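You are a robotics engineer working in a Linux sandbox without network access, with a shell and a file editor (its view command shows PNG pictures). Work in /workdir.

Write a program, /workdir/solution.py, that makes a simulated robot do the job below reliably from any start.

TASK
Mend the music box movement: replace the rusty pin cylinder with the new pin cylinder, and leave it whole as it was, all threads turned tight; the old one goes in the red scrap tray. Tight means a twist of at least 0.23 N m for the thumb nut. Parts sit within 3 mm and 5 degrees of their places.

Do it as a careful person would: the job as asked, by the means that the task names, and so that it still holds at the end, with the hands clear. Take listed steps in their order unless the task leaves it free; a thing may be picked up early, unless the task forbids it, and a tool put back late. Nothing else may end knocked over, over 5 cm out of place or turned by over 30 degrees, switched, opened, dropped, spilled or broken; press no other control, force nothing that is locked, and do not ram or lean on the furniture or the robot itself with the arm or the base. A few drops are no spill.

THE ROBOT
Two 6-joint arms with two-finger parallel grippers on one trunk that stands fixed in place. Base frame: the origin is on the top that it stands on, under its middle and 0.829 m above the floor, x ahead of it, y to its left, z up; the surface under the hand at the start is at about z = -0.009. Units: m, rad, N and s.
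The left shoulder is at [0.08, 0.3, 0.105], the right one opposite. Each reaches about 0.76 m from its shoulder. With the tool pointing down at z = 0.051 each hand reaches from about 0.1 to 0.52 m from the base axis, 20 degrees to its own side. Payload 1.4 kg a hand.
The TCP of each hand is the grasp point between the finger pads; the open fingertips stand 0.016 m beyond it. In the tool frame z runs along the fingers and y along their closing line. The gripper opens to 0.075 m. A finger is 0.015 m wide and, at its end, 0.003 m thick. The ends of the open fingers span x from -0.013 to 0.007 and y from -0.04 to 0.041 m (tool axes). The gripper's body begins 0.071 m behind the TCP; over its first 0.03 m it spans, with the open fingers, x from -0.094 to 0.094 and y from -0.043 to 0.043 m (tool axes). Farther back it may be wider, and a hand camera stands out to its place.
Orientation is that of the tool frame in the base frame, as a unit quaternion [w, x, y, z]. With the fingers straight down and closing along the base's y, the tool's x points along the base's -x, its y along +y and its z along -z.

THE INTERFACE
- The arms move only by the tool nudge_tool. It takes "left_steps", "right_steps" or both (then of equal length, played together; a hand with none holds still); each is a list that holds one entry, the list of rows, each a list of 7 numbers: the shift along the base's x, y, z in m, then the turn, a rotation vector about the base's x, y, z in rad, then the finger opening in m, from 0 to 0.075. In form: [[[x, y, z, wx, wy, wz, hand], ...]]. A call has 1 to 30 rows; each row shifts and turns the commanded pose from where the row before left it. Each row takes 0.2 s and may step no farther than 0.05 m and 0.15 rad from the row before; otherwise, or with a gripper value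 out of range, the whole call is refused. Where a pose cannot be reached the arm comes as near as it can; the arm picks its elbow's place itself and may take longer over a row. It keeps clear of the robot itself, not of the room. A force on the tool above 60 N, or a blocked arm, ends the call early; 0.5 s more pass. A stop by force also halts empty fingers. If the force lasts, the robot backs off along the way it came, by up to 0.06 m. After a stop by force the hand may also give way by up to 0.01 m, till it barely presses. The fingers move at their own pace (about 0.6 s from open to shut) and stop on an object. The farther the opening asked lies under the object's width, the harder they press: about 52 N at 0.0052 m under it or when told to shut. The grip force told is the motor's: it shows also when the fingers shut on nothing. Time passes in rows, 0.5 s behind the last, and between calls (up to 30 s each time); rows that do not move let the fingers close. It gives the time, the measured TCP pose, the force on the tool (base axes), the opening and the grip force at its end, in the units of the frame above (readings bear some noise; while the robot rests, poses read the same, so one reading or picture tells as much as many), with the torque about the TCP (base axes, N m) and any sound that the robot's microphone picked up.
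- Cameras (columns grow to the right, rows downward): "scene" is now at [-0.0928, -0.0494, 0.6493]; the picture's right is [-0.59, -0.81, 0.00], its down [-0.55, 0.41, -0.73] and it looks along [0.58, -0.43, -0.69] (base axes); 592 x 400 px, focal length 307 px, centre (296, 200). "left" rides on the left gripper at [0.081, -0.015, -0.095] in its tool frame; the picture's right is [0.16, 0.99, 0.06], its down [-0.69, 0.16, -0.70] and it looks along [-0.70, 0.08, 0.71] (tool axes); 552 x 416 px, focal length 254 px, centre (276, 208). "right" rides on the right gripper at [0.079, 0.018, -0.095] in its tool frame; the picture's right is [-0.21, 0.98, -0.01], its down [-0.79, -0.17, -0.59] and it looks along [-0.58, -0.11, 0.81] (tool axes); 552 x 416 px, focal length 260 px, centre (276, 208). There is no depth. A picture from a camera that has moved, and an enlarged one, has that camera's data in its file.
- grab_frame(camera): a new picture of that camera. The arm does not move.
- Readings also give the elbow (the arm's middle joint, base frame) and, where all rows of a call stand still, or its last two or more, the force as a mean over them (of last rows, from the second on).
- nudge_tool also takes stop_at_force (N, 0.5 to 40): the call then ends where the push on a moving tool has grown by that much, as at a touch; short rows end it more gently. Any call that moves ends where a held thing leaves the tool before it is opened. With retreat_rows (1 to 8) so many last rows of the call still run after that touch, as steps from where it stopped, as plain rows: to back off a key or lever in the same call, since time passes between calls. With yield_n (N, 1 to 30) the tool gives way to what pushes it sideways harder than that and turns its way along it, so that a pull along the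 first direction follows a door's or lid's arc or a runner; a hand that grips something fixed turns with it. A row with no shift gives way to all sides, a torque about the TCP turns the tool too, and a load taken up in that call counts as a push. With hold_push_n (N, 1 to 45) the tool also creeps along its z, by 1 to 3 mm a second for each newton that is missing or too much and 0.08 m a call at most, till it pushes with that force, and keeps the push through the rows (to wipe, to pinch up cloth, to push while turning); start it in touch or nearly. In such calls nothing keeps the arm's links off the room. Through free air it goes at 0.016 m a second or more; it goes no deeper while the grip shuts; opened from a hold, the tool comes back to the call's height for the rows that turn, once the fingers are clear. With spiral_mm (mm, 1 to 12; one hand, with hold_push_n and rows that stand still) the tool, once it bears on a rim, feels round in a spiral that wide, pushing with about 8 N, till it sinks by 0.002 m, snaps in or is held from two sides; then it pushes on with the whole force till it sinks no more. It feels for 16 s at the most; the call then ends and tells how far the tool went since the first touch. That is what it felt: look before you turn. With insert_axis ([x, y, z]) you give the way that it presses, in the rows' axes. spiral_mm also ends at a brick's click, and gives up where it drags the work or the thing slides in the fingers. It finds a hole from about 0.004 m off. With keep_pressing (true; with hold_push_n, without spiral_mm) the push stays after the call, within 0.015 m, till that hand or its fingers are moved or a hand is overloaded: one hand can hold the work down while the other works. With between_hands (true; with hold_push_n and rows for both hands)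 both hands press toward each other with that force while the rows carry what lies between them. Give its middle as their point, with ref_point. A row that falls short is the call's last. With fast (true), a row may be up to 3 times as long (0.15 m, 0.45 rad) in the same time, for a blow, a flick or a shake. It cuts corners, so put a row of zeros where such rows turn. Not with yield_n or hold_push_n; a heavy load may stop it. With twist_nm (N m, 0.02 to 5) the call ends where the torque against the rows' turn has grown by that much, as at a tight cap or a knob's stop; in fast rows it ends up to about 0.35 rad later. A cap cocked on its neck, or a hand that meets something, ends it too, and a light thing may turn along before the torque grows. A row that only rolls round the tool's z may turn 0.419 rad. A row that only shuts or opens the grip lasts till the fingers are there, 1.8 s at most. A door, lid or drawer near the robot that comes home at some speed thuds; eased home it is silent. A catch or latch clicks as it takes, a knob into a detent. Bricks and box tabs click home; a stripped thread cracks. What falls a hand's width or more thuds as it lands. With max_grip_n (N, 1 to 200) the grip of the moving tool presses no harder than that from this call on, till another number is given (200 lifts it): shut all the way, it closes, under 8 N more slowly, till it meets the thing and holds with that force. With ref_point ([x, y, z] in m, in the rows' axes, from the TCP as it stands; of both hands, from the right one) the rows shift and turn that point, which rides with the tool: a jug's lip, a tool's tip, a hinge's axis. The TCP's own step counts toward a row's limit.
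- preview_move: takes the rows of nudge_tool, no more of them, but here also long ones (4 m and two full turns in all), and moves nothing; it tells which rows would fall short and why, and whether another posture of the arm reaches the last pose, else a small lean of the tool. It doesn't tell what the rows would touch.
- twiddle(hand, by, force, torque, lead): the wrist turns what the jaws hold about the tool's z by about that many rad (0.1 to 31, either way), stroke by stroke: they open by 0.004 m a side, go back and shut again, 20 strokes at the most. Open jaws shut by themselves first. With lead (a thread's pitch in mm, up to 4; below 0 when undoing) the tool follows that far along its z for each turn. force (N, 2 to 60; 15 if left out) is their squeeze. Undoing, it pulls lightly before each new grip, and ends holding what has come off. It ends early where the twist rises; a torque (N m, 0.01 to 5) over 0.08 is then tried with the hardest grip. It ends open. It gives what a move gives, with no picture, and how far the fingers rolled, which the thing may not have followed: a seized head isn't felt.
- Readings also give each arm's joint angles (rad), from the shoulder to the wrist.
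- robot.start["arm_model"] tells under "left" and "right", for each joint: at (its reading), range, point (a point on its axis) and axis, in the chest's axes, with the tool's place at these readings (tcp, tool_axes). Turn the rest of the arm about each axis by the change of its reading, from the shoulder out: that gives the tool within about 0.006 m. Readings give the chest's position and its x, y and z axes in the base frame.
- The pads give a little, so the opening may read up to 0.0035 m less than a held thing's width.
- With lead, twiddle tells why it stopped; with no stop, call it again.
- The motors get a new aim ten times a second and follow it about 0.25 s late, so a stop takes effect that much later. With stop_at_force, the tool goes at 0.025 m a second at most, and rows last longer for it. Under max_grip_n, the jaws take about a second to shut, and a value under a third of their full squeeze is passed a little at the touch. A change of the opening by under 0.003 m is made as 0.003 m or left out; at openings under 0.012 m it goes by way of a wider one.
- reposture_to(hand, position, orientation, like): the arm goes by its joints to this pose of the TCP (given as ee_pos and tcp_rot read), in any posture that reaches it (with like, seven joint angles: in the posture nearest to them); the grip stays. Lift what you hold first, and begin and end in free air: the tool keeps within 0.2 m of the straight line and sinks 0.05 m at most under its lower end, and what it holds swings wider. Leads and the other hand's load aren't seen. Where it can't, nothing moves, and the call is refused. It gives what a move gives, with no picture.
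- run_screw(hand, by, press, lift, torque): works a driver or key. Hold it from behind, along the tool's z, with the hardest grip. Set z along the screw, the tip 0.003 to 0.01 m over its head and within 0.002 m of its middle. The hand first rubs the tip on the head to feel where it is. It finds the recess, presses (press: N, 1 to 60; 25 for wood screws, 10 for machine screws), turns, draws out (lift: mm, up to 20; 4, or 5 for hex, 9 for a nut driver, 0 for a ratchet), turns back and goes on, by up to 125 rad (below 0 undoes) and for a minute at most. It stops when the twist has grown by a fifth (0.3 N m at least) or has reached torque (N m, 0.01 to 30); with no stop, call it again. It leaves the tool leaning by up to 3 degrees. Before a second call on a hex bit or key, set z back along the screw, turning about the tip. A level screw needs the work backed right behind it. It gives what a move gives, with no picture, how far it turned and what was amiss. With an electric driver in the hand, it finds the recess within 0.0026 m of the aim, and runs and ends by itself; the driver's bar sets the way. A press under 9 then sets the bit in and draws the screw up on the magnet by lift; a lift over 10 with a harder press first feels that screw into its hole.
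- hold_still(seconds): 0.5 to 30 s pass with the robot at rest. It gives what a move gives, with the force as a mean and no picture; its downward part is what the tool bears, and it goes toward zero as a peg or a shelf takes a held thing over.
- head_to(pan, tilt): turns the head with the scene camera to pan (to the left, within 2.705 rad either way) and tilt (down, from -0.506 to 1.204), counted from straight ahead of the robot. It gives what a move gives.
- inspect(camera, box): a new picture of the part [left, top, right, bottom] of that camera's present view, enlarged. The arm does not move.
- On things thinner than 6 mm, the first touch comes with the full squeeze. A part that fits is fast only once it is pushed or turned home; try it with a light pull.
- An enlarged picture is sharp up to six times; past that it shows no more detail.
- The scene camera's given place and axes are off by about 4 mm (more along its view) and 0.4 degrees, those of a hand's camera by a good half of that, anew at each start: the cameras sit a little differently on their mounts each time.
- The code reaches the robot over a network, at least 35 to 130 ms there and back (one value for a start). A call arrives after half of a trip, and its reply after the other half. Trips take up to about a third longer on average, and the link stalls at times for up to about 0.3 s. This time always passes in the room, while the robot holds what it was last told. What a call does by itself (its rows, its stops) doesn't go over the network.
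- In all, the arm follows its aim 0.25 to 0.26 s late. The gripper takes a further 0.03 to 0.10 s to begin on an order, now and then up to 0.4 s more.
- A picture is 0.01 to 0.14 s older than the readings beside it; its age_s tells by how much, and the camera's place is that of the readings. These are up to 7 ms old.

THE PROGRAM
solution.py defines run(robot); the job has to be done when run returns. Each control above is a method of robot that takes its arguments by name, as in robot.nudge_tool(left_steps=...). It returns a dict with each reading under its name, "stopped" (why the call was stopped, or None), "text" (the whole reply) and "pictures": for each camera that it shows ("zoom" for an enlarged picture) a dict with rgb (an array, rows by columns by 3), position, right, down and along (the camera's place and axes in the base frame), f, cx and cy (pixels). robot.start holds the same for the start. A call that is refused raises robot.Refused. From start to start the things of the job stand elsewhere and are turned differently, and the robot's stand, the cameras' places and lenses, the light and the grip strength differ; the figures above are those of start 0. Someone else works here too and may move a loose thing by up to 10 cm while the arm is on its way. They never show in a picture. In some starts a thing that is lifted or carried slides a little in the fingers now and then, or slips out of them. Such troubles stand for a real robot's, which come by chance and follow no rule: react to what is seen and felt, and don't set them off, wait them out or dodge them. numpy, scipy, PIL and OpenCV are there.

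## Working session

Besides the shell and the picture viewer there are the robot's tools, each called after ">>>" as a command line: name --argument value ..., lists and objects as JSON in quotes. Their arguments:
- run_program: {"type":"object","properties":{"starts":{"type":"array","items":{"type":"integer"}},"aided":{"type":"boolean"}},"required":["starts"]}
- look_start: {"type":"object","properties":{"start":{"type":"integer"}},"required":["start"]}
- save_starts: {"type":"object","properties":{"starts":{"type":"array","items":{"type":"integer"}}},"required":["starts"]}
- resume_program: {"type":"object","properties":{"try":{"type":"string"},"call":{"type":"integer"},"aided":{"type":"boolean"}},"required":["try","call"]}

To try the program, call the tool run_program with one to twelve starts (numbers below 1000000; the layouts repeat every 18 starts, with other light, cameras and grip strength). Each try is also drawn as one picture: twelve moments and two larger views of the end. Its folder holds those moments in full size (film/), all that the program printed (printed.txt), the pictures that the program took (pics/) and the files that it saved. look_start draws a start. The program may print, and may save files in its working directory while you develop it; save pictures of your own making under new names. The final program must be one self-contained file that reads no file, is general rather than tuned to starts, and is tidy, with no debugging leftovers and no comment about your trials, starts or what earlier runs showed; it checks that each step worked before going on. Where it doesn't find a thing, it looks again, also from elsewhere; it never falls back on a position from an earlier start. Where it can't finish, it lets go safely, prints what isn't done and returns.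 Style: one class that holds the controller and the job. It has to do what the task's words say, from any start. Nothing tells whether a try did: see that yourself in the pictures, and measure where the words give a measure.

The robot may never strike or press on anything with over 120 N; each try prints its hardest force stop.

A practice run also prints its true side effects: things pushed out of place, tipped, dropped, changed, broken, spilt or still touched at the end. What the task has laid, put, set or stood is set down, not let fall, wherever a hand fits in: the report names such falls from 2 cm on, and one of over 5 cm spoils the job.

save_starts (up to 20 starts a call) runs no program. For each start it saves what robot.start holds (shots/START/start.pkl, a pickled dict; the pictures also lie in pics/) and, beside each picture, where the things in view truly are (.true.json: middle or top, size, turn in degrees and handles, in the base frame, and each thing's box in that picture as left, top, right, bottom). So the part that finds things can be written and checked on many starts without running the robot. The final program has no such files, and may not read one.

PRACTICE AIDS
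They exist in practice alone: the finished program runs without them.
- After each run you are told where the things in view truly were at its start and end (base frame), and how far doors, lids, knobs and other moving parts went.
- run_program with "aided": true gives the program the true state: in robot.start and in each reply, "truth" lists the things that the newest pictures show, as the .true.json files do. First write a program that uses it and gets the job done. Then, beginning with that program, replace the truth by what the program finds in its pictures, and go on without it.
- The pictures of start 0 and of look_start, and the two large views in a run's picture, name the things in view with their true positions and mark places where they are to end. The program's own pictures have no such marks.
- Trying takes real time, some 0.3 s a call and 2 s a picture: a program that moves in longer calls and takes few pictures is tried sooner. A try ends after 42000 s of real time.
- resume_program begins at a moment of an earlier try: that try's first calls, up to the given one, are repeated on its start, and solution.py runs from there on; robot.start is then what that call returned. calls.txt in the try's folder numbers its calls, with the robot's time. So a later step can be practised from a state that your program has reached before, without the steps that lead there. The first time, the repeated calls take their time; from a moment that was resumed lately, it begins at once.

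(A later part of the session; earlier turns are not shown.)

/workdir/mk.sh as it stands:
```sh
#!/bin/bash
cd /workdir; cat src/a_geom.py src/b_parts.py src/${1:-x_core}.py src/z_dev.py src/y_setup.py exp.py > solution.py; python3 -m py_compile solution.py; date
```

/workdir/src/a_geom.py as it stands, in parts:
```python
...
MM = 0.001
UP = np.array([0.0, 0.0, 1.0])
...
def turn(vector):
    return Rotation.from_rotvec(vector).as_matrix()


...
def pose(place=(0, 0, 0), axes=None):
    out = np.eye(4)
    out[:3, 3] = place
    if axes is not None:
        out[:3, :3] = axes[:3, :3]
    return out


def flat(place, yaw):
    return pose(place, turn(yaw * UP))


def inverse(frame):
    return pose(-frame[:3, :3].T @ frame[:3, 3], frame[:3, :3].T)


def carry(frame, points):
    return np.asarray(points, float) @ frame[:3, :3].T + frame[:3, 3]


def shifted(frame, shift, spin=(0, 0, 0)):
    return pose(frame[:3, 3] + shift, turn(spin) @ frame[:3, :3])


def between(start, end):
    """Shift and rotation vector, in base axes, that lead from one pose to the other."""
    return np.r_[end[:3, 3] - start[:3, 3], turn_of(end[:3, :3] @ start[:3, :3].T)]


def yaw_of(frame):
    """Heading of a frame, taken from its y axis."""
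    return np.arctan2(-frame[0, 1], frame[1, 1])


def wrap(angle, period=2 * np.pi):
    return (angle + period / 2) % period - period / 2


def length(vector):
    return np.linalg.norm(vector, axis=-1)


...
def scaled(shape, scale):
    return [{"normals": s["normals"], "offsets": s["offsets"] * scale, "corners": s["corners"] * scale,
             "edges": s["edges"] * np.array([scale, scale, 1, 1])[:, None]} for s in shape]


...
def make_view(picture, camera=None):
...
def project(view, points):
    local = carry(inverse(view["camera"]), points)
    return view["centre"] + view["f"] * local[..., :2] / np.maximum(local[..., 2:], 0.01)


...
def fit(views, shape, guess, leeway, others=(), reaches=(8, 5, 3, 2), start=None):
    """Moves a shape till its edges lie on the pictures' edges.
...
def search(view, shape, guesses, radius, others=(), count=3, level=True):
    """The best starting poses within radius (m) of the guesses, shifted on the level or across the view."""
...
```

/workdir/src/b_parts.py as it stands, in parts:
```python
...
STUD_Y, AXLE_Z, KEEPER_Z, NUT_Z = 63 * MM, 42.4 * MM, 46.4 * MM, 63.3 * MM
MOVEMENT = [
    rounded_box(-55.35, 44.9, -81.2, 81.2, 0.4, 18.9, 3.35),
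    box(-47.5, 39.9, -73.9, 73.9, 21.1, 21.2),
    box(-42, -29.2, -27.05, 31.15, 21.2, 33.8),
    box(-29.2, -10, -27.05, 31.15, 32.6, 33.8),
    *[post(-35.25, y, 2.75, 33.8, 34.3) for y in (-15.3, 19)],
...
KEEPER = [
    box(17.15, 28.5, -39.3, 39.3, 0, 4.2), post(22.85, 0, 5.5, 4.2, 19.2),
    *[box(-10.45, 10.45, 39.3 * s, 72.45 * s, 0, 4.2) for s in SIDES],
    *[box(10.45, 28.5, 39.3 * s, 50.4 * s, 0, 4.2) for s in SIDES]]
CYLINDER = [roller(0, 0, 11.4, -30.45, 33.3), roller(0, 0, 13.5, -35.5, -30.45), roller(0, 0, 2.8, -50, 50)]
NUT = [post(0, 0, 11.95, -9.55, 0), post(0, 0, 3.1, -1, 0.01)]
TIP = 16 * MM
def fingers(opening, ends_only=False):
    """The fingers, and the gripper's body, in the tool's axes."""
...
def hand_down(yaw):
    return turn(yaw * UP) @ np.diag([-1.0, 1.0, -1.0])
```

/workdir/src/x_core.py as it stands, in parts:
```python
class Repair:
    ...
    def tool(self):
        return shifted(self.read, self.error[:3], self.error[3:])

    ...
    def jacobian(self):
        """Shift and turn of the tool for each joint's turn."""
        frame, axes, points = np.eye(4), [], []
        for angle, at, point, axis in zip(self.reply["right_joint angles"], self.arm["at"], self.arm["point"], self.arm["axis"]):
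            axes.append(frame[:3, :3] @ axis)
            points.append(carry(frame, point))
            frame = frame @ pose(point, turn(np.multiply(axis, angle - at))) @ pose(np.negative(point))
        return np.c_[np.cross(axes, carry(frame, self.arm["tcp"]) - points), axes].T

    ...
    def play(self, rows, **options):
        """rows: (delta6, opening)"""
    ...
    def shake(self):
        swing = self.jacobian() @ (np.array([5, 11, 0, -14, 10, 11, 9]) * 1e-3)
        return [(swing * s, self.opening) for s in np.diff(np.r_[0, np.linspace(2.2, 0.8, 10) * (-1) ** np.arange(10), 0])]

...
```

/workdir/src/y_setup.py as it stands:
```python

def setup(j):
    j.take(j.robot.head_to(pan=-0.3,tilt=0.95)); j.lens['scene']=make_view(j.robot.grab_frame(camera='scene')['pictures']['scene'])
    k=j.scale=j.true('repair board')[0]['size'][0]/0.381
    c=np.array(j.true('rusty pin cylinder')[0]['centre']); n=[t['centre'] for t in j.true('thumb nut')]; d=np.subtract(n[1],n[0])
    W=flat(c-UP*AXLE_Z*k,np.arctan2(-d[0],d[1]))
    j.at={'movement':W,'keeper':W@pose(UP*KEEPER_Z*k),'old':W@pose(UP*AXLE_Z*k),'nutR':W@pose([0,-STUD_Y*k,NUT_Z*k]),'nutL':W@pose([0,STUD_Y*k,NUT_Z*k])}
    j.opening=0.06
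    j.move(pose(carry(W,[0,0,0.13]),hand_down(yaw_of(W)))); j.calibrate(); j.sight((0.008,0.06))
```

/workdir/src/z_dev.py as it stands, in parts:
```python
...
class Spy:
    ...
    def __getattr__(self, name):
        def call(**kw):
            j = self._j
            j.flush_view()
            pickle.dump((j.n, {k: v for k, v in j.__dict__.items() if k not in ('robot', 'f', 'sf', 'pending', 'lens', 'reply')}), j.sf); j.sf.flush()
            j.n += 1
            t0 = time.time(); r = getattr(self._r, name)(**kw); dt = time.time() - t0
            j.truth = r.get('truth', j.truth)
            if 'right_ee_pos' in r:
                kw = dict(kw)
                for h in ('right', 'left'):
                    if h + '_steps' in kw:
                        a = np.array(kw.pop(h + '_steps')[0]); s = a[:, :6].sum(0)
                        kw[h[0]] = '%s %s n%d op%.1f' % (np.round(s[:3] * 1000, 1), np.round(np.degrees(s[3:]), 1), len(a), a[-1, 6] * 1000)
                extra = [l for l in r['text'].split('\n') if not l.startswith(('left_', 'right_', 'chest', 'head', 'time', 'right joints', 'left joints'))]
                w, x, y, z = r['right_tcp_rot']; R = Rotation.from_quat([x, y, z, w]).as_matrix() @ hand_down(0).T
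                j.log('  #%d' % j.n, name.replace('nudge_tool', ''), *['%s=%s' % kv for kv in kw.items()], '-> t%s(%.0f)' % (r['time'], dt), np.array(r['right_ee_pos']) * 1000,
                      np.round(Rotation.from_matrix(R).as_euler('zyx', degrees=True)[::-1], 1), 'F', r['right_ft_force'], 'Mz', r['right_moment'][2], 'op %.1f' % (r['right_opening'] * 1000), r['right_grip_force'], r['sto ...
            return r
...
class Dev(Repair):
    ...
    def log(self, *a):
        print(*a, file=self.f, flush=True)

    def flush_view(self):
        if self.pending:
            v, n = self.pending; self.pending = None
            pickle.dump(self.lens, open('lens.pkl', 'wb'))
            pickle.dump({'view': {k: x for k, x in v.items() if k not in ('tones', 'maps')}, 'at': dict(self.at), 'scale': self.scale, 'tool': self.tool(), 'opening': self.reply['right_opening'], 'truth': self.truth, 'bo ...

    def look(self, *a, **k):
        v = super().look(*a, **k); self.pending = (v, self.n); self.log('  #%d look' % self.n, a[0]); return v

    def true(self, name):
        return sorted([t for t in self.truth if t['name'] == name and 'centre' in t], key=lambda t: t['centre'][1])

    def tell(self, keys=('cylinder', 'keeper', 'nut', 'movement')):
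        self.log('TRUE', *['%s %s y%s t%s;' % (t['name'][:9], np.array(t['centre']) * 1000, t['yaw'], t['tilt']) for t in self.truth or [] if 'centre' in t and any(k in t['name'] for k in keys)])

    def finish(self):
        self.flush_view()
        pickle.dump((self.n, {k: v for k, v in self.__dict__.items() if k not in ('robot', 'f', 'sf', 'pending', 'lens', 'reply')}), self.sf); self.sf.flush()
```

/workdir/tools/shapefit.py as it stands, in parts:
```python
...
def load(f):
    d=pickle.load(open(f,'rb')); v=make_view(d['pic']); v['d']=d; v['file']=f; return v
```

```bash
cd /workdir && python3 - <<'EOF'
s=open('src/z_dev.py').read()
s=s.replace("'time', 'right joints'","'time', 'stopped in', 'right joints'").replace("r['stopped'] or ''","(r['stopped'] or '').replace('; the commanded pose is now the measured one','; RESET')")
open('src/z_dev.py','w').write(s)
EOF
cat > exp.py <<'EOF'
Z=np.zeros(6)
def around(p,r): return p+np.array([[a,b,0] for a in (-r,r) for b in (-r,r)])
def run(robot):
    j=Dev(robot,('014_start4',90)); f=open('t.txt','w')
    up=lambda h: np.r_[0,0,h,0,0,0]
    def rep(tag):
        r=j.reply; n=j.true('thumb nut')[0]
        print(tag,'aim %.1f read %.1f'%(np.degrees(yaw_of(j.aim)),np.degrees(yaw_of(j.read))),'q7',r['right_joint angles'][6],'Mz',r['right_moment'][2],'F',np.round(r['right_ft_force']).astype(int),'nut',n['yaw'],'mv',[t['yaw'] for t in j.true('bearing keeper')],r['right_grip_force'],(r['stopped'] or '')[:20],[l for l in r['text'].split('\n') if 'sound' in l or 'crack' in l] or '',file=f,flush=True)
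    d=j.at['nutR'][:3,3]-j.tool()[:3,3]; d[2]=0
    j.play([(np.r_[d*0.7,0,0,0],0.038)]+j.shake(),fast=True)
    ax=j.aim[:3,2]; roll=lambda a: np.r_[0,0,0,ax*np.radians(a)]
    j.play([(Z,0),(up(-.008),0)],max_grip_n=200); rep('grip')
    for i in range(4): j.play([(roll(5),0)]*2); rep('free')
    for i in range(26):
        j.play([(roll(3),0)]); rep('step')
        if abs(j.reply['right_moment'][2])>0.3 and j.reply['right_ft_force'][2]<25: j.play([(up(-.004),0)])
    j.finish()
EOF
./mk.sh
```

```text
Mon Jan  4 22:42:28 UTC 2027
```

>>> resume_program --try "014_start4" --call 90 --aided true

```text
start 4: the program ran to its end; ended at 233 s after 45 calls; force stops 0; side effects: music nut1 is still touched; picture: runs/015_start4/film.png
truly, at the start (base frame, m): new pin cylinder middle [0.395, -0.307, 0.025], turned -82.0 degrees; bearing keeper middle [0.369, -0.109, 0.059], turned -82.0 degrees; thumb nut middle [0.351, -0.048, 0.061], turned 93.0 degrees; thumb nut middle [0.369, -0.172, 0.059], turned -82.0 degrees; rusty pin cylinder middle [0.36, -0.11, 0.045], turned -82.0 degrees; red scrap tray top [0.301, -0.317, 0.006], turned -82.0 degrees; roller heater lid middle [0.471, 0.294, 0.096], turned to -0.0 degrees (shut 0.0, open 95.0); roller heater middle [0.472, 0.294, 0.03], turned -82.0 degrees; roller heater switch middle [0.413, 0.21, 0.023], turned to -0.0 degrees (shut 0.0, open 50.0); red scrap tray middle [0.301, -0.317, 0.01], turned -82.0 degrees; hot roller middle [0.294, 0.375, 0.025], turned 98.0 degrees; repair board middle [0.331, -0.196, 0.012], turned -82.0 degrees; hair dryer middle [0.282, 0.282, 0.03], turned -82.0 degrees; hair dryer cord middle [0.498, 0.446, 0.05]; curling wand cord middle [0.582, -0.358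, 0.044]; cleaner start button middle [0.354, 0.474, 0.02], slid to -0.0 (shut 0.0, open 0.003)
truly, at the end (base frame, m): new pin cylinder middle [0.397, -0.3, 0.025], turned -82.0 degrees; bearing keeper middle [0.373, -0.113, 0.058], turned -85.0 degrees; thumb nut middle [0.357, -0.051, 0.061], turned 90.0 degrees; thumb nut middle [0.369, -0.176, 0.059], turned -92.0 degrees; rusty pin cylinder middle [0.363, -0.113, 0.045], turned -85.0 degrees; red scrap tray top [0.303, -0.311, 0.006], turned -82.0 degrees; roller heater lid middle [0.471, 0.294, 0.096], turned to -0.0 degrees (shut 0.0, open 95.0); repair board middle [0.333, -0.189, 0.012], turned -82.0 degrees; music box movement middle [0.358, -0.114, 0.033], turned -85.0 degrees; roller heater middle [0.472, 0.294, 0.03], turned -82.0 degrees; roller heater switch middle [0.413, 0.21, 0.023], turned to -0.0 degrees (shut 0.0, open 50.0); hot roller middle [0.294, 0.375, 0.025], turned 98.0 degrees; red scrap tray middle [0.303, -0.311, 0.01], turned -82.0 degrees; hair dryer middle [0.282, 0.282, 0.03], turned -82.0 degrees; nail lamp middle [0.534, -0.136, 0.047], turned -82.0 degrees; hair dryer cord middle [0.498, 0.446, 0.05]
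truly, parts that move: roller heater lid turns from 0 (shut) to 95 (open) degrees: -0 at the start, -0 to -0 on the way, -0 at the end; roller heater switch turns from 0 (shut) to 50 (open) degrees: -0 at the start, -0 to -0 on the way, -0 at the end; cleaner start button slides from 0 (shut) to 3 (open) mm: -0 at the start, -0 to -0 on the way, -0 at the end
```

```bash
cd /workdir; tr -s ' ' < runs/015_start4/t.txt
```

```text
grip aim 125.8 read 125.9 q7 -1.667 Mz -0.01 F [3 2 6] nut 19.0 mv [-82.0] 59.1 
free aim 115.8 read 117.2 q7 -1.508 Mz 0.06 F [-2 -2 2] nut 10.0 mv [-82.0] 59.0 
free aim 105.8 read 106.8 q7 -1.332 Mz 0.07 F [0 0 2] nut 0.0 mv [-82.0] 59.4 
free aim 95.8 read 97.2 q7 -1.168 Mz 0.11 F [ 0 -2 3] nut -10.0 mv [-82.0] 59.8 
free aim 85.8 read 87.1 q7 -1.005 Mz 0.07 F [-2 -2 1] nut -20.0 mv [-82.0] 58.7 
step aim 82.8 read 84.0 q7 -0.956 Mz 0.1 F [-3 -1 1] nut -23.0 mv [-82.0] 59.1 
step aim 79.8 read 81.0 q7 -0.908 Mz 0.06 F [ 0 -2 2] nut -26.0 mv [-82.0] 58.4 
step aim 76.8 read 78.1 q7 -0.86 Mz 0.06 F [-2 -2 2] nut -29.0 mv [-82.0] 59.5 
step aim 73.8 read 75.2 q7 -0.815 Mz 0.09 F [-1 -1 2] nut -32.0 mv [-82.0] 59.2 
step aim 70.8 read 72.2 q7 -0.766 Mz 0.08 F [-1 -2 1] nut -35.0 mv [-82.0] 58.7 
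step aim 67.8 read 69.3 q7 -0.719 Mz 0.11 F [-1 -1 1] nut -38.0 mv [-82.0] 59.0 
step aim 64.8 read 66.3 q7 -0.674 Mz 0.12 F [-2 -1 2] nut -41.0 mv [-82.0] 59.1 
step aim 61.8 read 63.4 q7 -0.628 Mz 0.11 F [-1 -2 2] nut -44.0 mv [-82.0] 58.9 
step aim 58.8 read 60.8 q7 -0.586 Mz 0.18 F [-1 -2 1] nut -46.0 mv [-82.0] 59.1 
step aim 55.8 read 57.8 q7 -0.541 Mz 0.24 F [-2 -3 1] nut -49.0 mv [-83.0] 58.9 
step aim 52.8 read 55.3 q7 -0.503 Mz 0.25 F [-3 -2 1] nut -52.0 mv [-83.0] 58.4 
step aim 49.8 read 52.5 q7 -0.457 Mz 0.27 F [ 0 -1 3] nut -55.0 mv [-83.0] 58.8 
step aim 46.8 read 49.7 q7 -0.414 Mz 0.3 F [-2 -2 1] nut -57.0 mv [-83.0] 59.0 
step aim 43.8 read 46.6 q7 -0.367 Mz 0.36 F [-4 -3 0] nut -60.0 mv [-83.0] 59.0 
step aim 40.8 read 43.9 q7 -0.325 Mz 0.4 F [-1 -3 3] nut -63.0 mv [-84.0] 58.8 
step aim 37.8 read 41.3 q7 -0.284 Mz 0.44 F [-1 -2 6] nut -65.0 mv [-84.0] 58.9 
step aim 34.8 read 38.4 q7 -0.239 Mz 0.46 F [ 0 -1 8] nut -68.0 mv [-84.0] 59.1 
step aim 31.8 read 35.8 q7 -0.199 Mz 0.52 F [ 3 0 12] nut -71.0 mv [-84.0] 58.6 
step aim 28.8 read 33.3 q7 -0.161 Mz 0.61 F [ 5 1 14] nut -73.0 mv [-84.0] 59.0 
step aim 25.8 read 30.5 q7 -0.117 Mz 0.6 F [ 2 0 15] nut -76.0 mv [-84.0] 59.1 
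step aim 22.8 read 27.5 q7 -0.072 Mz 0.6 F [ 1 -1 17] nut -79.0 mv [-84.0] 59.2 
step aim 19.8 read 24.8 q7 -0.028 Mz 0.71 F [ 0 -2 18] nut -82.0 mv [-84.0] 58.9 
step aim 16.8 read 22.5 q7 0.009 Mz 0.69 F [ 2 0 22] nut -84.0 mv [-84.0] 59.0 
step aim 13.8 read 19.6 q7 0.052 Mz 0.78 F [ 2 0 23] nut -87.0 mv [-84.0] 58.7 
step aim 10.8 read 16.9 q7 0.094 Mz 0.81 F [ 2 -1 25] nut -89.0 mv [-85.0] 59.7 
step aim 7.8 read 14.0 q7 0.138 Mz 0.85 F [ 2 -1 26] nut -92.0 mv [-85.0] 59.5 
```

```bash
cd /workdir && grep -rhoi ".\{0,120\}\(fell short\|falls short\|cannot be reached\|out of reach\|commanded pose\).\{0,200\}" runs/00*/{log,printed}.txt 2>/dev/null | sed 's/[0-9.]\+/N/g' | sort | uniq -c | sort -rn | head -5; python3 -c "
import pickle
s=pickle.load(open('shots/4/start.pkl','rb')); print(s.keys()); print(s['arm_model']['right']); print(s['text'][:200] if 'text' in s else '')"; cat tools/shapefit.py; cat /tmp/f4.py
```

```text
dict_keys(['stopped', 'text', 'time', 'left_ee_pos', 'left_tcp_rot', 'left_ft_force', 'left_moment', 'left_opening', 'left_grip_force', 'left_joint angles', 'left_elbow', 'right_ee_pos', 'right_tcp_rot', 'right_ft_force', 'right_moment', 'right_opening', 'right_grip_force', 'right_joint angles', 'right_elbow', 'chest position', 'chest axes', 'head pan, tilt', 'pictures', 'arm_model'])
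{'at': [0.00925, 0.44436, 0.0, 1.2877, 1.4275, 1.56259, 0.00873], 'range': [[-2.58309, 3.01942], [-1.53589, 2.05949], [0.0, 0.0], [0.03491, 3.05433], [-1.53589, 1.53589], [0.03491, 3.10669], [-2.05949, 2.05949]], 'point': [[0.06, -0.3, -0.0409], [0.08, -0.2998, 0.0], [0.08, -0.2998, 0.0], [0.1935, -0.2987, 0.2384], [0.4449, -0.2964, 0.2583], [0.4831, -0.2961, 0.1836], [0.443, -0.2962, 0.149]], 'axis': [[0.0, 0.0, 1.0], [-0.0093, 1.0, 0.0], [0.0, 0.0, 0.0], [-0.0093, 1.0, 0.0], [-0.0093, 1.0, 0.0], [-0.9998, -0.0093, 0.0178], [-0.0179, 0.008, -0.9998]], 'slides': [False, False, False, False, False, False, False], 'tcp': [0.3966, -0.2951, 0.0188], 'tool_axes': [[-0.9998, -0.0005, 0.0179], [-0.0004, 1.0, 0.008], [-0.0179, 0.008, -0.9998]]}
time: 0.0
left_ee_pos: [0.3964, 0.2954, 0.1279]
left_tcp_rot: [-0.004, 0.001, 1.0, -0.004]
left_ft_force: [-0.4, 0.0, 0.1]
left_moment: [0.01, 0.0, 0.03]
left_opening: 0.075
left_grip_force: 0.0
left_
import sys,glob,pickle; sys.path[:0]=['/workdir','/workdir/src']
from a_geom import *
np.set_printoptions(precision=2,suppress=True,linewidth=200)
def draw(view,bodies,sc=1,others=()):
    im=cv2.resize(view['rgb'],None,fx=sc,fy=sc,interpolation=cv2.INTER_CUBIC)
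    cols=[(0,255,255),(255,0,255),(0,255,0),(0,80,255),(255,0,0),(255,255,255),(255,255,0),(255,128,0)]
    for i,(s,f) in enumerate(bodies):
        p,_=outline(view,s,f,[b for j,b in enumerate(bodies) if j!=i]+list(others),spacing=3/sc)
        for u in (project(view,carry(f,p))+.5)*sc-.5: im[int(round(u[1])),int(round(u[0]))]=cols[i%8]
    return im
def sheet(ims,cols,out):
    h=max(i.shape[0] for i in ims);w=max(i.shape[1] for i in ims)
    M=np.zeros((h*((len(ims)+cols-1)//cols),w*cols,3),np.uint8)
    for k,i in enumerate(ims): M[k//cols*h:k//cols*h+i.shape[0],k%cols*w:k%cols*w+i.shape[1]]=i
    cv2.imwrite(out,M[...,::-1])
def refine(build,P,views,free=None,reaches=(6,4,3,2,2),camsig=(.02,.02,.02,.1,.1,.1),psig=2.0):
    """build(P,view)->bodies; views share a camera correction by view['group']"""
    free=list(free or P); groups=sorted({v['group'] for v in views}); n=len(free); N=n+6*len(groups); P0=dict(P)
    for v in views: v.setdefault('cam0',v['camera'].copy())
    def edges(P,v): return [carry(f,np.concatenate([s['edges'][:,:2] for s in sh])) for sh,f in build(P,v)]
    for reach in reaches:
        data=[]; cache={}
        for v in views:
            B=build(P,v); key=v.get('key')
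            if key not in cache:
                E0=edges(P,v); cache[key]=(E0,[[ (a-b)/0.01 for a,b in zip(edges({**P,k:P[k]+0.01},v),E0)] for k in free])
            E0,dE=cache[key]
            for i,(s,f) in enumerate(B):
                p,d=outline(v,s,f,[b for j,b in enumerate(B) if j!=i]+v.get('others',[]),3); idx,sh=outline.last
                if len(p)<3: continue
                W=carry(f,p); px,nr=across(v,W,d@f[:3,:3].T); off,w=nearest_edges(v,px,nr,reach)
                L=carry(inverse(v['camera']),W)
                sl=np.c_[nr,-np.sum(nr*L[:,:2],1)/L[:,2]]*v['f']/L[:,2:]@v['camera'][:3,:3].T
                J=np.zeros((len(p),N))
                for k in range(n): J[:,k]=np.sum(sl*(dE[k][i][idx,1]*(1-sh)+dE[k][i][idx,0]*sh),1)
                g=n+6*groups.index(v['group']); J[:,g:g+6]=-np.c_[sl,np.cross(W-v['camera'][:3,3],sl)]
                data.append((J,off,w))
        J,off,w=[np.concatenate(x) for x in zip(*data)]
        pr=np.r_[np.full(n,1/psig**2),np.tile(1/np.square(camsig),len(groups))]
        x0=np.r_[[P0[k]-P[k] for k in free],np.concatenate([next(between(v['camera'],v['cam0']) for v in views if v['group']==g) for g in groups])]
        x=np.zeros(N)
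        for _ in range(8):
            r=off-J@x; t=0.2*w/(1+(r/(0.4*reach))**2)**2
            H=J.T@(J*t[:,None])+np.diag(pr); x=np.linalg.solve(H,J.T@(t*off)+pr*x0)
        for k,dx in zip(free,x): P[k]+=dx
        for v in views:
            g=n+6*groups.index(v['group']); v['camera']=shifted(v['camera'],x[g:g+3],x[g+3:g+6])
        print('reach',reach,'support %.3f'%np.mean(w*np.exp(-(r/1.5)**2)),'med %.2f'%np.median(np.abs(r[w>.5])))
    sd=np.sqrt(np.diag(np.linalg.inv(H)))
    print(', '.join('%s=%.2f%s'%(k,P[k],'?' if s>.2 else '') for k,s in zip(free,sd)))
    return P
def tool_of(d,h='right'):
    q=d[h+'_tcp_rot']; return pose(d[h+'_ee_pos'],Rotation.from_quat([*q[1:],q[0]]).as_matrix())
def load(f):
    d=pickle.load(open(f,'rb')); v=make_view(d['pic']); v['d']=d; v['file']=f; return v
import sys; sys.path.insert(0,'/workdir/tools')
from shapefit import *
import json,time
src=open('/tmp/f3.py').read(); exec(src[src.index('def build'):src.index('sh=sum')])
P,_=pickle.load(open('/tmp/f3.pkl','rb'))
B=build(P,None); full=B[0][0]+B[1][0]+B[3][0]
def fingers(op):
    o=op*500; out=[]
    for s in(-1,1):
        r=[oblong(-6.6,4.7,s*o,s*(o+3),16),oblong(-30.2,5.4,s*(o+.75),s*(o+7.45),-11.2),oblong(-46.4,5.4,s*(o+2),s*(o+15.3),-30),oblong(-50,6,s*(o+2),s*(o+28),-60)]
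        out+=[prism(a,b) for a,b in zip(r,r[1:])]
    return out
ims=[]
for s in (0,7,11,16):
    fs=sorted(glob.glob(f'runs/007_start{s}/s*.pkl')); T={t['name']:t for f in fs for t in load(f)['d']['truth']}
    k=T['repair board']['size'][0]/0.381; c=np.array(T['rusty pin cylinder']['centre'])
    n=sorted([t['centre'] for t in load(fs[0])['d']['truth'] if t['name']=='thumb nut'],key=lambda p:p[1]); d=np.subtract(n[1],n[0])
    W=flat(c-[0,0,0.0436*k],np.arctan2(-d[0],d[1])); sh=scaled(full,k); print('start',s,k)
    for f in fs:
        v=load(f); tool=tool_of(v['d']); oth=[(fingers(v['d']['right_opening']),tool)] if 'right' in f else []
        t0=time.time()
        st=search(v,sh,[shifted(W,0,[0,0,a]) for a in(-.06,0,.06)],.025,oth,level=False)
        if not st: continue
        F,su=max((fit([v],sh,W,[.02]*3+[.1]*3,oth,start=x) for x in st),key=lambda x:x[1])
        C=W@inverse(F)
        e=between(tool,C@tool) if 'right' in f else between(v['camera'],C@v['camera'])
        print(f.split('/')[-1].ljust(16),'%.2f'%su,e[:3]*1000,np.degrees(e[3:]),np.delete(v['d']['right_joint angles'],2),'%.1fs'%(time.time()-t0))
```

```bash
cd /workdir && cat > src/c_job.py <<'EOF'


# ---------------------------------------------------------------- the job

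NUTS = ("near nut", "far nut")
SHAPES = {"movement": MOVEMENT, "keeper": KEEPER, "rusty cylinder": CYLINDER, "new cylinder": CYLINDER,
          "near nut": NUT, "far nut": NUT}
SEATS = {"keeper": (0, 0, KEEPER_Z), "rusty cylinder": (0, 0, AXLE_Z), "new cylinder": (0, 0, AXLE_Z),
         "near nut": (0, -STUD_Y, NUT_Z), "far nut": (0, STUD_Y, NUT_Z)}
THREAD = 5.75 * MM  # how far a nut rises till it is free
PLAY = np.array([5, 11, 0, -14, 10, 11, 9]) * 1e-3  # how far friction lets each joint trail (rad)
REST = np.zeros(6)


def rise(height):
    return np.r_[height * UP, 0, 0, 0]


class Repair:
    def __init__(self, robot):
        self.robot = robot
        self.arm = robot.start["arm_model"]["right"]
        self.offsets = np.zeros(7)
        self.things = {}
        self.scale = 1.0
        self.take(robot.start)
        self.aim, self.opening = self.read, 0.06
        self.lens = {name: make_view(picture) for name, picture in robot.start["pictures"].items()}
        self.given_mount = self.mount = inverse(self.read) @ self.lens["right"]["camera"]

    # ------------------------------------------------------------ where things are

    def take(self, reply):
        self.reply = reply
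        self.read = pose(reply["right_ee_pos"], Rotation.from_quat(np.roll(reply["right_tcp_rot"], -1)).as_matrix())
        frame, axes, points = np.eye(4), [], []
        for angle, at, point, axis in zip(reply["right_joint angles"], *(self.arm[k] for k in ("at", "point", "axis"))):
            axes.append(frame[:3, :3] @ axis)
            points.append(carry(frame, point))
            frame = frame @ pose(point, turn(np.multiply(axis, angle - at))) @ pose(np.negative(point))
        self.jacobian = np.c_[np.cross(axes, carry(frame, self.arm["tcp"]) - points), axes].T

    def frame(self, name):
        if name == "room":
            return np.eye(4)
        if name == "hand":
            return shifted(self.read, *np.split(self.jacobian @ self.offsets, 2))
        holder, local = self.things[name]
        return self.frame(holder) @ local

    def place(self, name):
        return self.frame(name)[:3, 3]

    def note(self, name, frame, holder=None):
        holder = holder or self.things[name][0]
        self.things[name] = holder, inverse(self.frame(holder)) @ frame

    def shape(self, name):
        return scaled(SHAPES[name], self.scale)

    def seat(self, name, height=0.0):
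        return self.frame("movement") @ pose(np.multiply(SEATS[name], self.scale) + height * UP)

    def corners(self, name):
        return carry(self.frame(name), np.concatenate([solid["corners"] for solid in self.shape(name)]))

    def bodies(self, *but):
        things = [(self.shape(name), self.frame(name)) for name in self.things if name not in but]
        return things + [(fingers(self.reply["right_opening"]), self.frame("hand"))]

    # ------------------------------------------------------------ moving

    def play(self, rows, **options):
        """Runs rows, each a step of the hand or a new opening of the fingers."""
        steps = []
        for row in rows:
            if np.isscalar(row):
                self.opening, row = row, REST
            steps.append([*map(float, row), float(self.opening)])
            self.aim = shifted(self.aim, row[:3], row[3:])
        self.take(self.robot.nudge_tool(right_steps=[steps], **options))
        if self.reply["stopped"] or "now the measured" in self.reply["text"]:
            self.aim = self.read
        return self.reply["stopped"]

    def way(self, *goals, pace=0.03):
        """Rows that lead the hand through these poses."""
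        rows, start = [], self.aim
        for goal in goals:
            end = shifted(goal, *np.split(-self.jacobian @ self.offsets, 2))
            roll = wrap(yaw_of(end) - self.bearing(end)) - wrap(yaw_of(start) - self.bearing(start))
            roll += self.bearing(end) - self.bearing(start)
            lean = between(shifted(start, 0, roll * UP), end)[3:]
            shift = end[:3, 3] - start[:3, 3]
            count = int(np.ceil(max(1, length(shift) / pace, (abs(roll) + length(lean)) / (10 * pace))))
            poses = [shifted(shifted(start, share * shift, share * roll * UP), 0, share * lean)
                     for share in np.linspace(0, 1, count + 1)]
            rows += [between(a, b) for a, b in zip(poses, poses[1:])]
            start = end
        return rows

    def bearing(self, frame):
        """The heading at which the wrist has as much room to roll either way."""
        x, y = frame[:2, 3] - self.arm["point"][0][:2]
        return np.arctan2(y, x)

    def quiver(self, first=2.2, count=10):
        """Rows of a fading to and fro, which frees the joints from their friction."""
        swings = np.r_[0, np.linspace(first, 0.8, count) * (-1) ** np.arange(count), 0]
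        return [self.jacobian @ PLAY * step for step in np.diff(swings)]

    def go(self, *goals, pace=0.03):
        rows = self.way(*goals, pace=pace)
        for first in range(0, len(rows), 30):
            self.play(rows[first:first + 30], fast=True)

    def travel(self, goal, height=0.105):
        """To a pose by way of a height over the mat."""
        here, level = self.frame("hand"), self.place("movement")[2] + height
        over = [shifted(frame, max(level - frame[2, 3], 0) * UP) for frame in (here, goal)]
        self.go(*over, goal)

    def settle(self, goal, tolerance=1 * MM):
        rows = self.way(shifted(goal, 0.8 * MM * UP))
        for _ in range(4):
            self.play(rows + self.quiver(), fast=True)
            miss = between(self.frame("hand"), goal)
            if length(miss[:3] * [1, 1, 0.6]) < tolerance:
                return
            rows = [0.6 * miss]

    # ------------------------------------------------------------ seeing

    def look(self, camera, points, margin=0.008):
        lens = self.lens[camera]
        if camera == "right":
            lens = {**lens, "camera": self.frame("hand") @ self.mount}
        around = margin * np.array([[1, 1, 0], [1, -1, 0], [-1, 1, 0], [-1, -1, 0]])
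        pixels = np.clip(project(lens, np.reshape(points, (-1, 1, 3)) + around).reshape(-1, 2), 0, lens["size"])
        size = np.round(lens["size"] * np.clip(np.max(np.ptp(pixels, axis=0) / lens["size"]), 1 / 6, 1))
        corner = np.clip(np.round((pixels.max(0) + pixels.min(0) - size) / 2), 0, lens["size"] - size)
        reply = self.robot.inspect(camera=camera, box=[int(v) for v in (*corner, *(corner + size))])
        view = make_view(reply["pictures"]["zoom"])
        if camera == "right":
            self.read = view["camera"] @ inverse(self.given_mount)
            view["camera"] = self.frame("hand") @ self.mount
        return view

    def calibrate(self):
        shape = fingers(self.reply["right_opening"], True)
        view = self.look("right", carry(self.frame("hand"), np.concatenate([solid["corners"] for solid in shape])), 0.004)
        view["camera"] = self.given_mount
        starts = search(view, shape, [np.eye(4)], 0.008, level=False)
        found, support = max((fit([view], shape, np.eye(4), [0.003] * 3 + [1e-5] * 3, start=s) for s in starts), key=lambda f: f[1])
        self.mount = inverse(found) @ self.given_mount
        self.log('calib', found[:3, 3] * 1000, round(support, 2))  # DEV

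    def match(self, view, name, leeway):
        shape, known, others = self.shape(name), self.frame(name), self.bodies(name)
        turns = (-leeway[5], 0, leeway[5]) if leeway[5] > 0.02 else (0,)
        starts = search(view, shape, [shifted(known, 0, a * UP) for a in turns], 3 * leeway[0], others, level=False)
        fits = [fit([view], shape, known, leeway, others, start=start) for start in starts]
        found, support = max(fits, key=lambda pair: pair[1], default=(known, 0))
        d = between(known, found); self.log('match', name, d[:3] * 1000, np.degrees(d[3:]), round(support, 2), 'hand', (inverse(self.frame("hand")) @ found)[:3, 3] * 1000)  # DEV
        return found, support

    def sight(self, shift=0.003, lean=0.01):
        """Looks at the movement. It stands level, so what differs in height and lean is the arm's error."""
        view = self.look("right", self.corners("movement"), 3 * shift)
        found, support = self.match(view, "movement", np.repeat([shift, lean], 3))
        level = flat((*found[:2, 3], self.place("movement")[2]), yaw_of(found))
        hand = level @ inverse(found) @ self.frame("hand")
        self.offsets = np.linalg.pinv(self.jacobian) @ between(self.read, hand)
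        self.note("movement", level)
        view["camera"] = hand @ self.mount
        return view

    def measure(self, name, view=None, shift=0.002, lean=0.001, yaw=0.001):
        view = view or self.look("right", self.corners(name), 0.006 + 3 * shift)
        found, support = self.match(view, name, [shift, shift, 0.0015, lean, lean, yaw])
        self.note(name, found)
        return support

    # ------------------------------------------------------------ handling

    def grip_pose(self, name, yaw):
        local, depth = ((22.85, 0, 19.2), 11) if name == "keeper" else ((0, 0, 0), 8 if name in NUTS else 5.5)
        return pose(carry(self.frame(name), np.multiply(local, self.scale * MM)) + (TIP - depth * MM) * UP, hand_down(yaw))

    def reach(self, name, yaw, opening):
        self.opening = opening
        self.travel(shifted(self.grip_pose(name, yaw), 0.028 * UP))
        self.measure(name, self.sight() if self.things[name][0] == "movement" else None)
        for _ in range(3):
            self.settle(self.grip_pose(name, yaw))
            self.measure(name)
            if length(between(self.frame("hand"), self.grip_pose(name, yaw))[:3]) < 1.5 * MM:
                break

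    def rolls(self, angle, step=0.41):
        count = int(np.ceil(abs(angle) / step))
        return [np.r_[0, 0, 0, -self.aim[:3, 2] * angle / count]] * count

    def regrip(self, name, yaw, angle):
        self.play([0.038] + self.rolls(angle))
        self.measure(name)
        miss = between(self.frame("hand"), self.grip_pose(name, yaw)) * [1, 1, 1, 0, 0, 0]
        return miss

    def undo(self, name):
        yaw = self.bearing(self.frame(name)) - 2.0
        self.reach(name, yaw, 0.038)
        miss = REST
        for stroke in range(10):
            self.play([0, rise(-0.005)] + self.rolls(4.0) + [rise(0.0056) + 0.7 * miss], max_grip_n=40)
            miss = self.regrip(name, yaw, -4.0)
        self.play([0, rise(-0.003)] + self.rolls(2.0) + [rise(0.003)])
        self.lift(name)

    def lift(self, name):
        self.note(name, self.frame(name), "hand")
        self.play([rise(0.004)] * 8)
        self.measure(name, lean=0.03, yaw=0.02)

    def set_down(self, name, target, opening):
        goal = target @ inverse(self.things[name][1])
        self.travel(shifted(goal, 0.01 * UP))
        self.go(shifted(goal, -0.007 * UP), pace=0.004)
        for _ in range(4):
            if self.read[2, 3] - self.aim[2, 3] > 0.005:
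                break
            self.play([rise(-0.004)])
        self.note(name, self.frame(name), "room")
        self.play([rise(self.read[2, 3] - self.aim[2, 3]), opening, rise(0.012), rise(0.02)])
        self.measure(name, yaw=0.02)
EOF
cat > src/y_setup.py <<'EOF'

def setup(j):
    j.take(j.robot.head_to(pan=-0.3,tilt=0.95)); j.lens['scene']=make_view(j.robot.grab_frame(camera='scene')['pictures']['scene'])
    k=j.scale=j.true('repair board')[0]['size'][0]/0.381
    c=np.array(j.true('rusty pin cylinder')[0]['centre']); n=[t['centre'] for t in j.true('thumb nut')]; d=np.subtract(n[1],n[0])
    j.note('movement',flat(c-UP*AXLE_Z*k,np.arctan2(-d[0],d[1])),'room')
    for n in ('keeper','rusty cylinder',*NUTS): j.note(n,j.seat(n),'movement')
    W=j.frame('movement')
    j.go(pose(carry(W,[0,0,0.13]),hand_down(yaw_of(W)))); j.calibrate(); j.sight(0.008,0.06)
EOF
python3 - <<'EOF'
s=open('src/z_dev.py').read()
s=s.replace("'at': dict(self.at)","'at': {n: self.frame(n) for n in self.things}, 'read': self.read, 'q': self.reply['right_joint angles']").replace("self.tool()","self.frame('hand')")
s=s.replace("kw = dict(kw)","kw = dict(kw); kw.pop('fast', 0)")
s=s.replace("self.log('  #%d look' % self.n, a[0]); return v","print('#%d' % self.n, a[0][0], end=' ', file=self.f); return v")
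s=s.replace("'F', r['right_ft_force']","'F', np.round(r['right_ft_force']).astype(int)").replace("precision=2","precision=1")
open('src/z_dev.py','w').write(s)
EOF
sed -i 's/x_core/c_job/' mk.sh
cat > exp.py <<'EOF'
def run(robot):
    j=Dev(robot); setup(j); k=j.scale; W=j.frame('movement')
    for name,y in zip(NUTS,(-0.11,-0.07)):
        j.undo(name); j.tell()
        j.set_down(name,flat(carry(W,[-0.1,y,0.0127*k]),yaw_of(j.frame(name))),0.036); j.tell()
    j.reach('keeper',yaw_of(W),0.028); j.play([0]); j.lift('keeper'); j.sight(); j.tell()
    j.set_down('keeper',W@pose([-0.112,0.03,0]),0.028); j.tell()
    j.opening=0.07
    for p,a in (([0,0,0.1],0),([0,0,0.1],1.57),([0,0,0.1],-1.4),([0,0.03,0.085],1.3),([0,-0.03,0.085],-1.2)):
        j.travel(pose(carry(W,p),hand_down(yaw_of(W)+a))); j.sight()
    j.reach('rusty cylinder',yaw_of(W)+np.pi/2,0.036); j.play([0]); j.lift('rusty cylinder'); j.sight(); j.tell()
    j.finish()
EOF
./mk.sh
```

```text
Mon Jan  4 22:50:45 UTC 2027
```

>>> run_program --starts '[4]' --aided true

```text
start 4: the program ran to its end; ended at 245 s after 128 calls; force stops 0; side effects: music worn is still touched; picture: runs/016_start4/film.png
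truly, at the start (base frame, m): new pin cylinder middle [0.395, -0.307, 0.025], turned -82.0 degrees; bearing keeper middle [0.369, -0.109, 0.059], turned -82.0 degrees; thumb nut middle [0.351, -0.048, 0.061], turned 93.0 degrees; thumb nut middle [0.369, -0.172, 0.059], turned -82.0 degrees; rusty pin cylinder middle [0.36, -0.11, 0.045], turned -82.0 degrees; red scrap tray top [0.301, -0.317, 0.006], turned -82.0 degrees; roller heater lid middle [0.471, 0.294, 0.096], turned to -0.0 degrees (shut 0.0, open 95.0); roller heater middle [0.472, 0.294, 0.03], turned -82.0 degrees; roller heater switch middle [0.413, 0.21, 0.023], turned to -0.0 degrees (shut 0.0, open 50.0); red scrap tray middle [0.301, -0.317, 0.01], turned -82.0 degrees; hot roller middle [0.294, 0.375, 0.025], turned 98.0 degrees; repair board middle [0.331, -0.196, 0.012], turned -82.0 degrees; hair dryer middle [0.282, 0.282, 0.03], turned -82.0 degrees; hair dryer cord middle [0.498, 0.446, 0.05]; curling wand cord middle [0.582, -0.358, 0.044]; cleaner start button middle [0.354, 0.474, 0.02], slid to -0.0 (shut 0.0, open 0.003)
truly, at the end (base frame, m): new pin cylinder middle [0.395, -0.307, 0.025], turned -82.0 degrees; bearing keeper middle [0.251, -0.102, 0.012], turned -81.0 degrees; thumb nut middle [0.271, -0.195, 0.008], turned -23.0 degrees; thumb nut middle [0.279, -0.234, 0.008], turned 155.0 degrees; rusty pin cylinder middle [0.359, -0.109, 0.072], turned -80.0 degrees; red scrap tray top [0.302, -0.322, 0.006], turned -82.0 degrees; music box movement middle [0.354, -0.111, 0.033], turned -79.0 degrees; roller heater lid middle [0.471, 0.294, 0.096], turned to -0.0 degrees (shut 0.0, open 95.0); repair board middle [0.332, -0.196, 0.012], turned -82.0 degrees; roller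 heater middle [0.472, 0.294, 0.03], turned -82.0 degrees; roller heater switch middle [0.413, 0.21, 0.023], turned to -0.0 degrees (shut 0.0, open 50.0); hot roller middle [0.294, 0.375, 0.025], turned 98.0 degrees; hair dryer middle [0.282, 0.282, 0.03], turned -82.0 degrees; wax heat dial middle [0.408, 0.058, 0.035], turned to 0.0 degrees (shut 0.0, open 140.0); hair dryer cord middle [0.498, 0.446, 0.05]; nail lamp middle [0.534, -0.136, 0.047], turned -82.0 degrees
truly, parts that move: roller heater lid turns from 0 (shut) to 95 (open) degrees: -0 at the start, -0 to -0 on the way, -0 at the end; roller heater switch turns from 0 (shut) to 50 (open) degrees: -0 at the start, -0 to -0 on the way, -0 at the end; cleaner start button slides from 0 (shut) to 3 (open) mm: -0 at the start, -0 to -0 on the way, -0 at the end; nail lamp button slides from 0 (shut) to 3 (open) mm: -0 at the start, -0 to -0 on the way, -0 at the end; wax heat dial turns from 0 (shut) to 140 (open) degrees: 0 at the start, 0 to 0 on the way, 0 at the end
```

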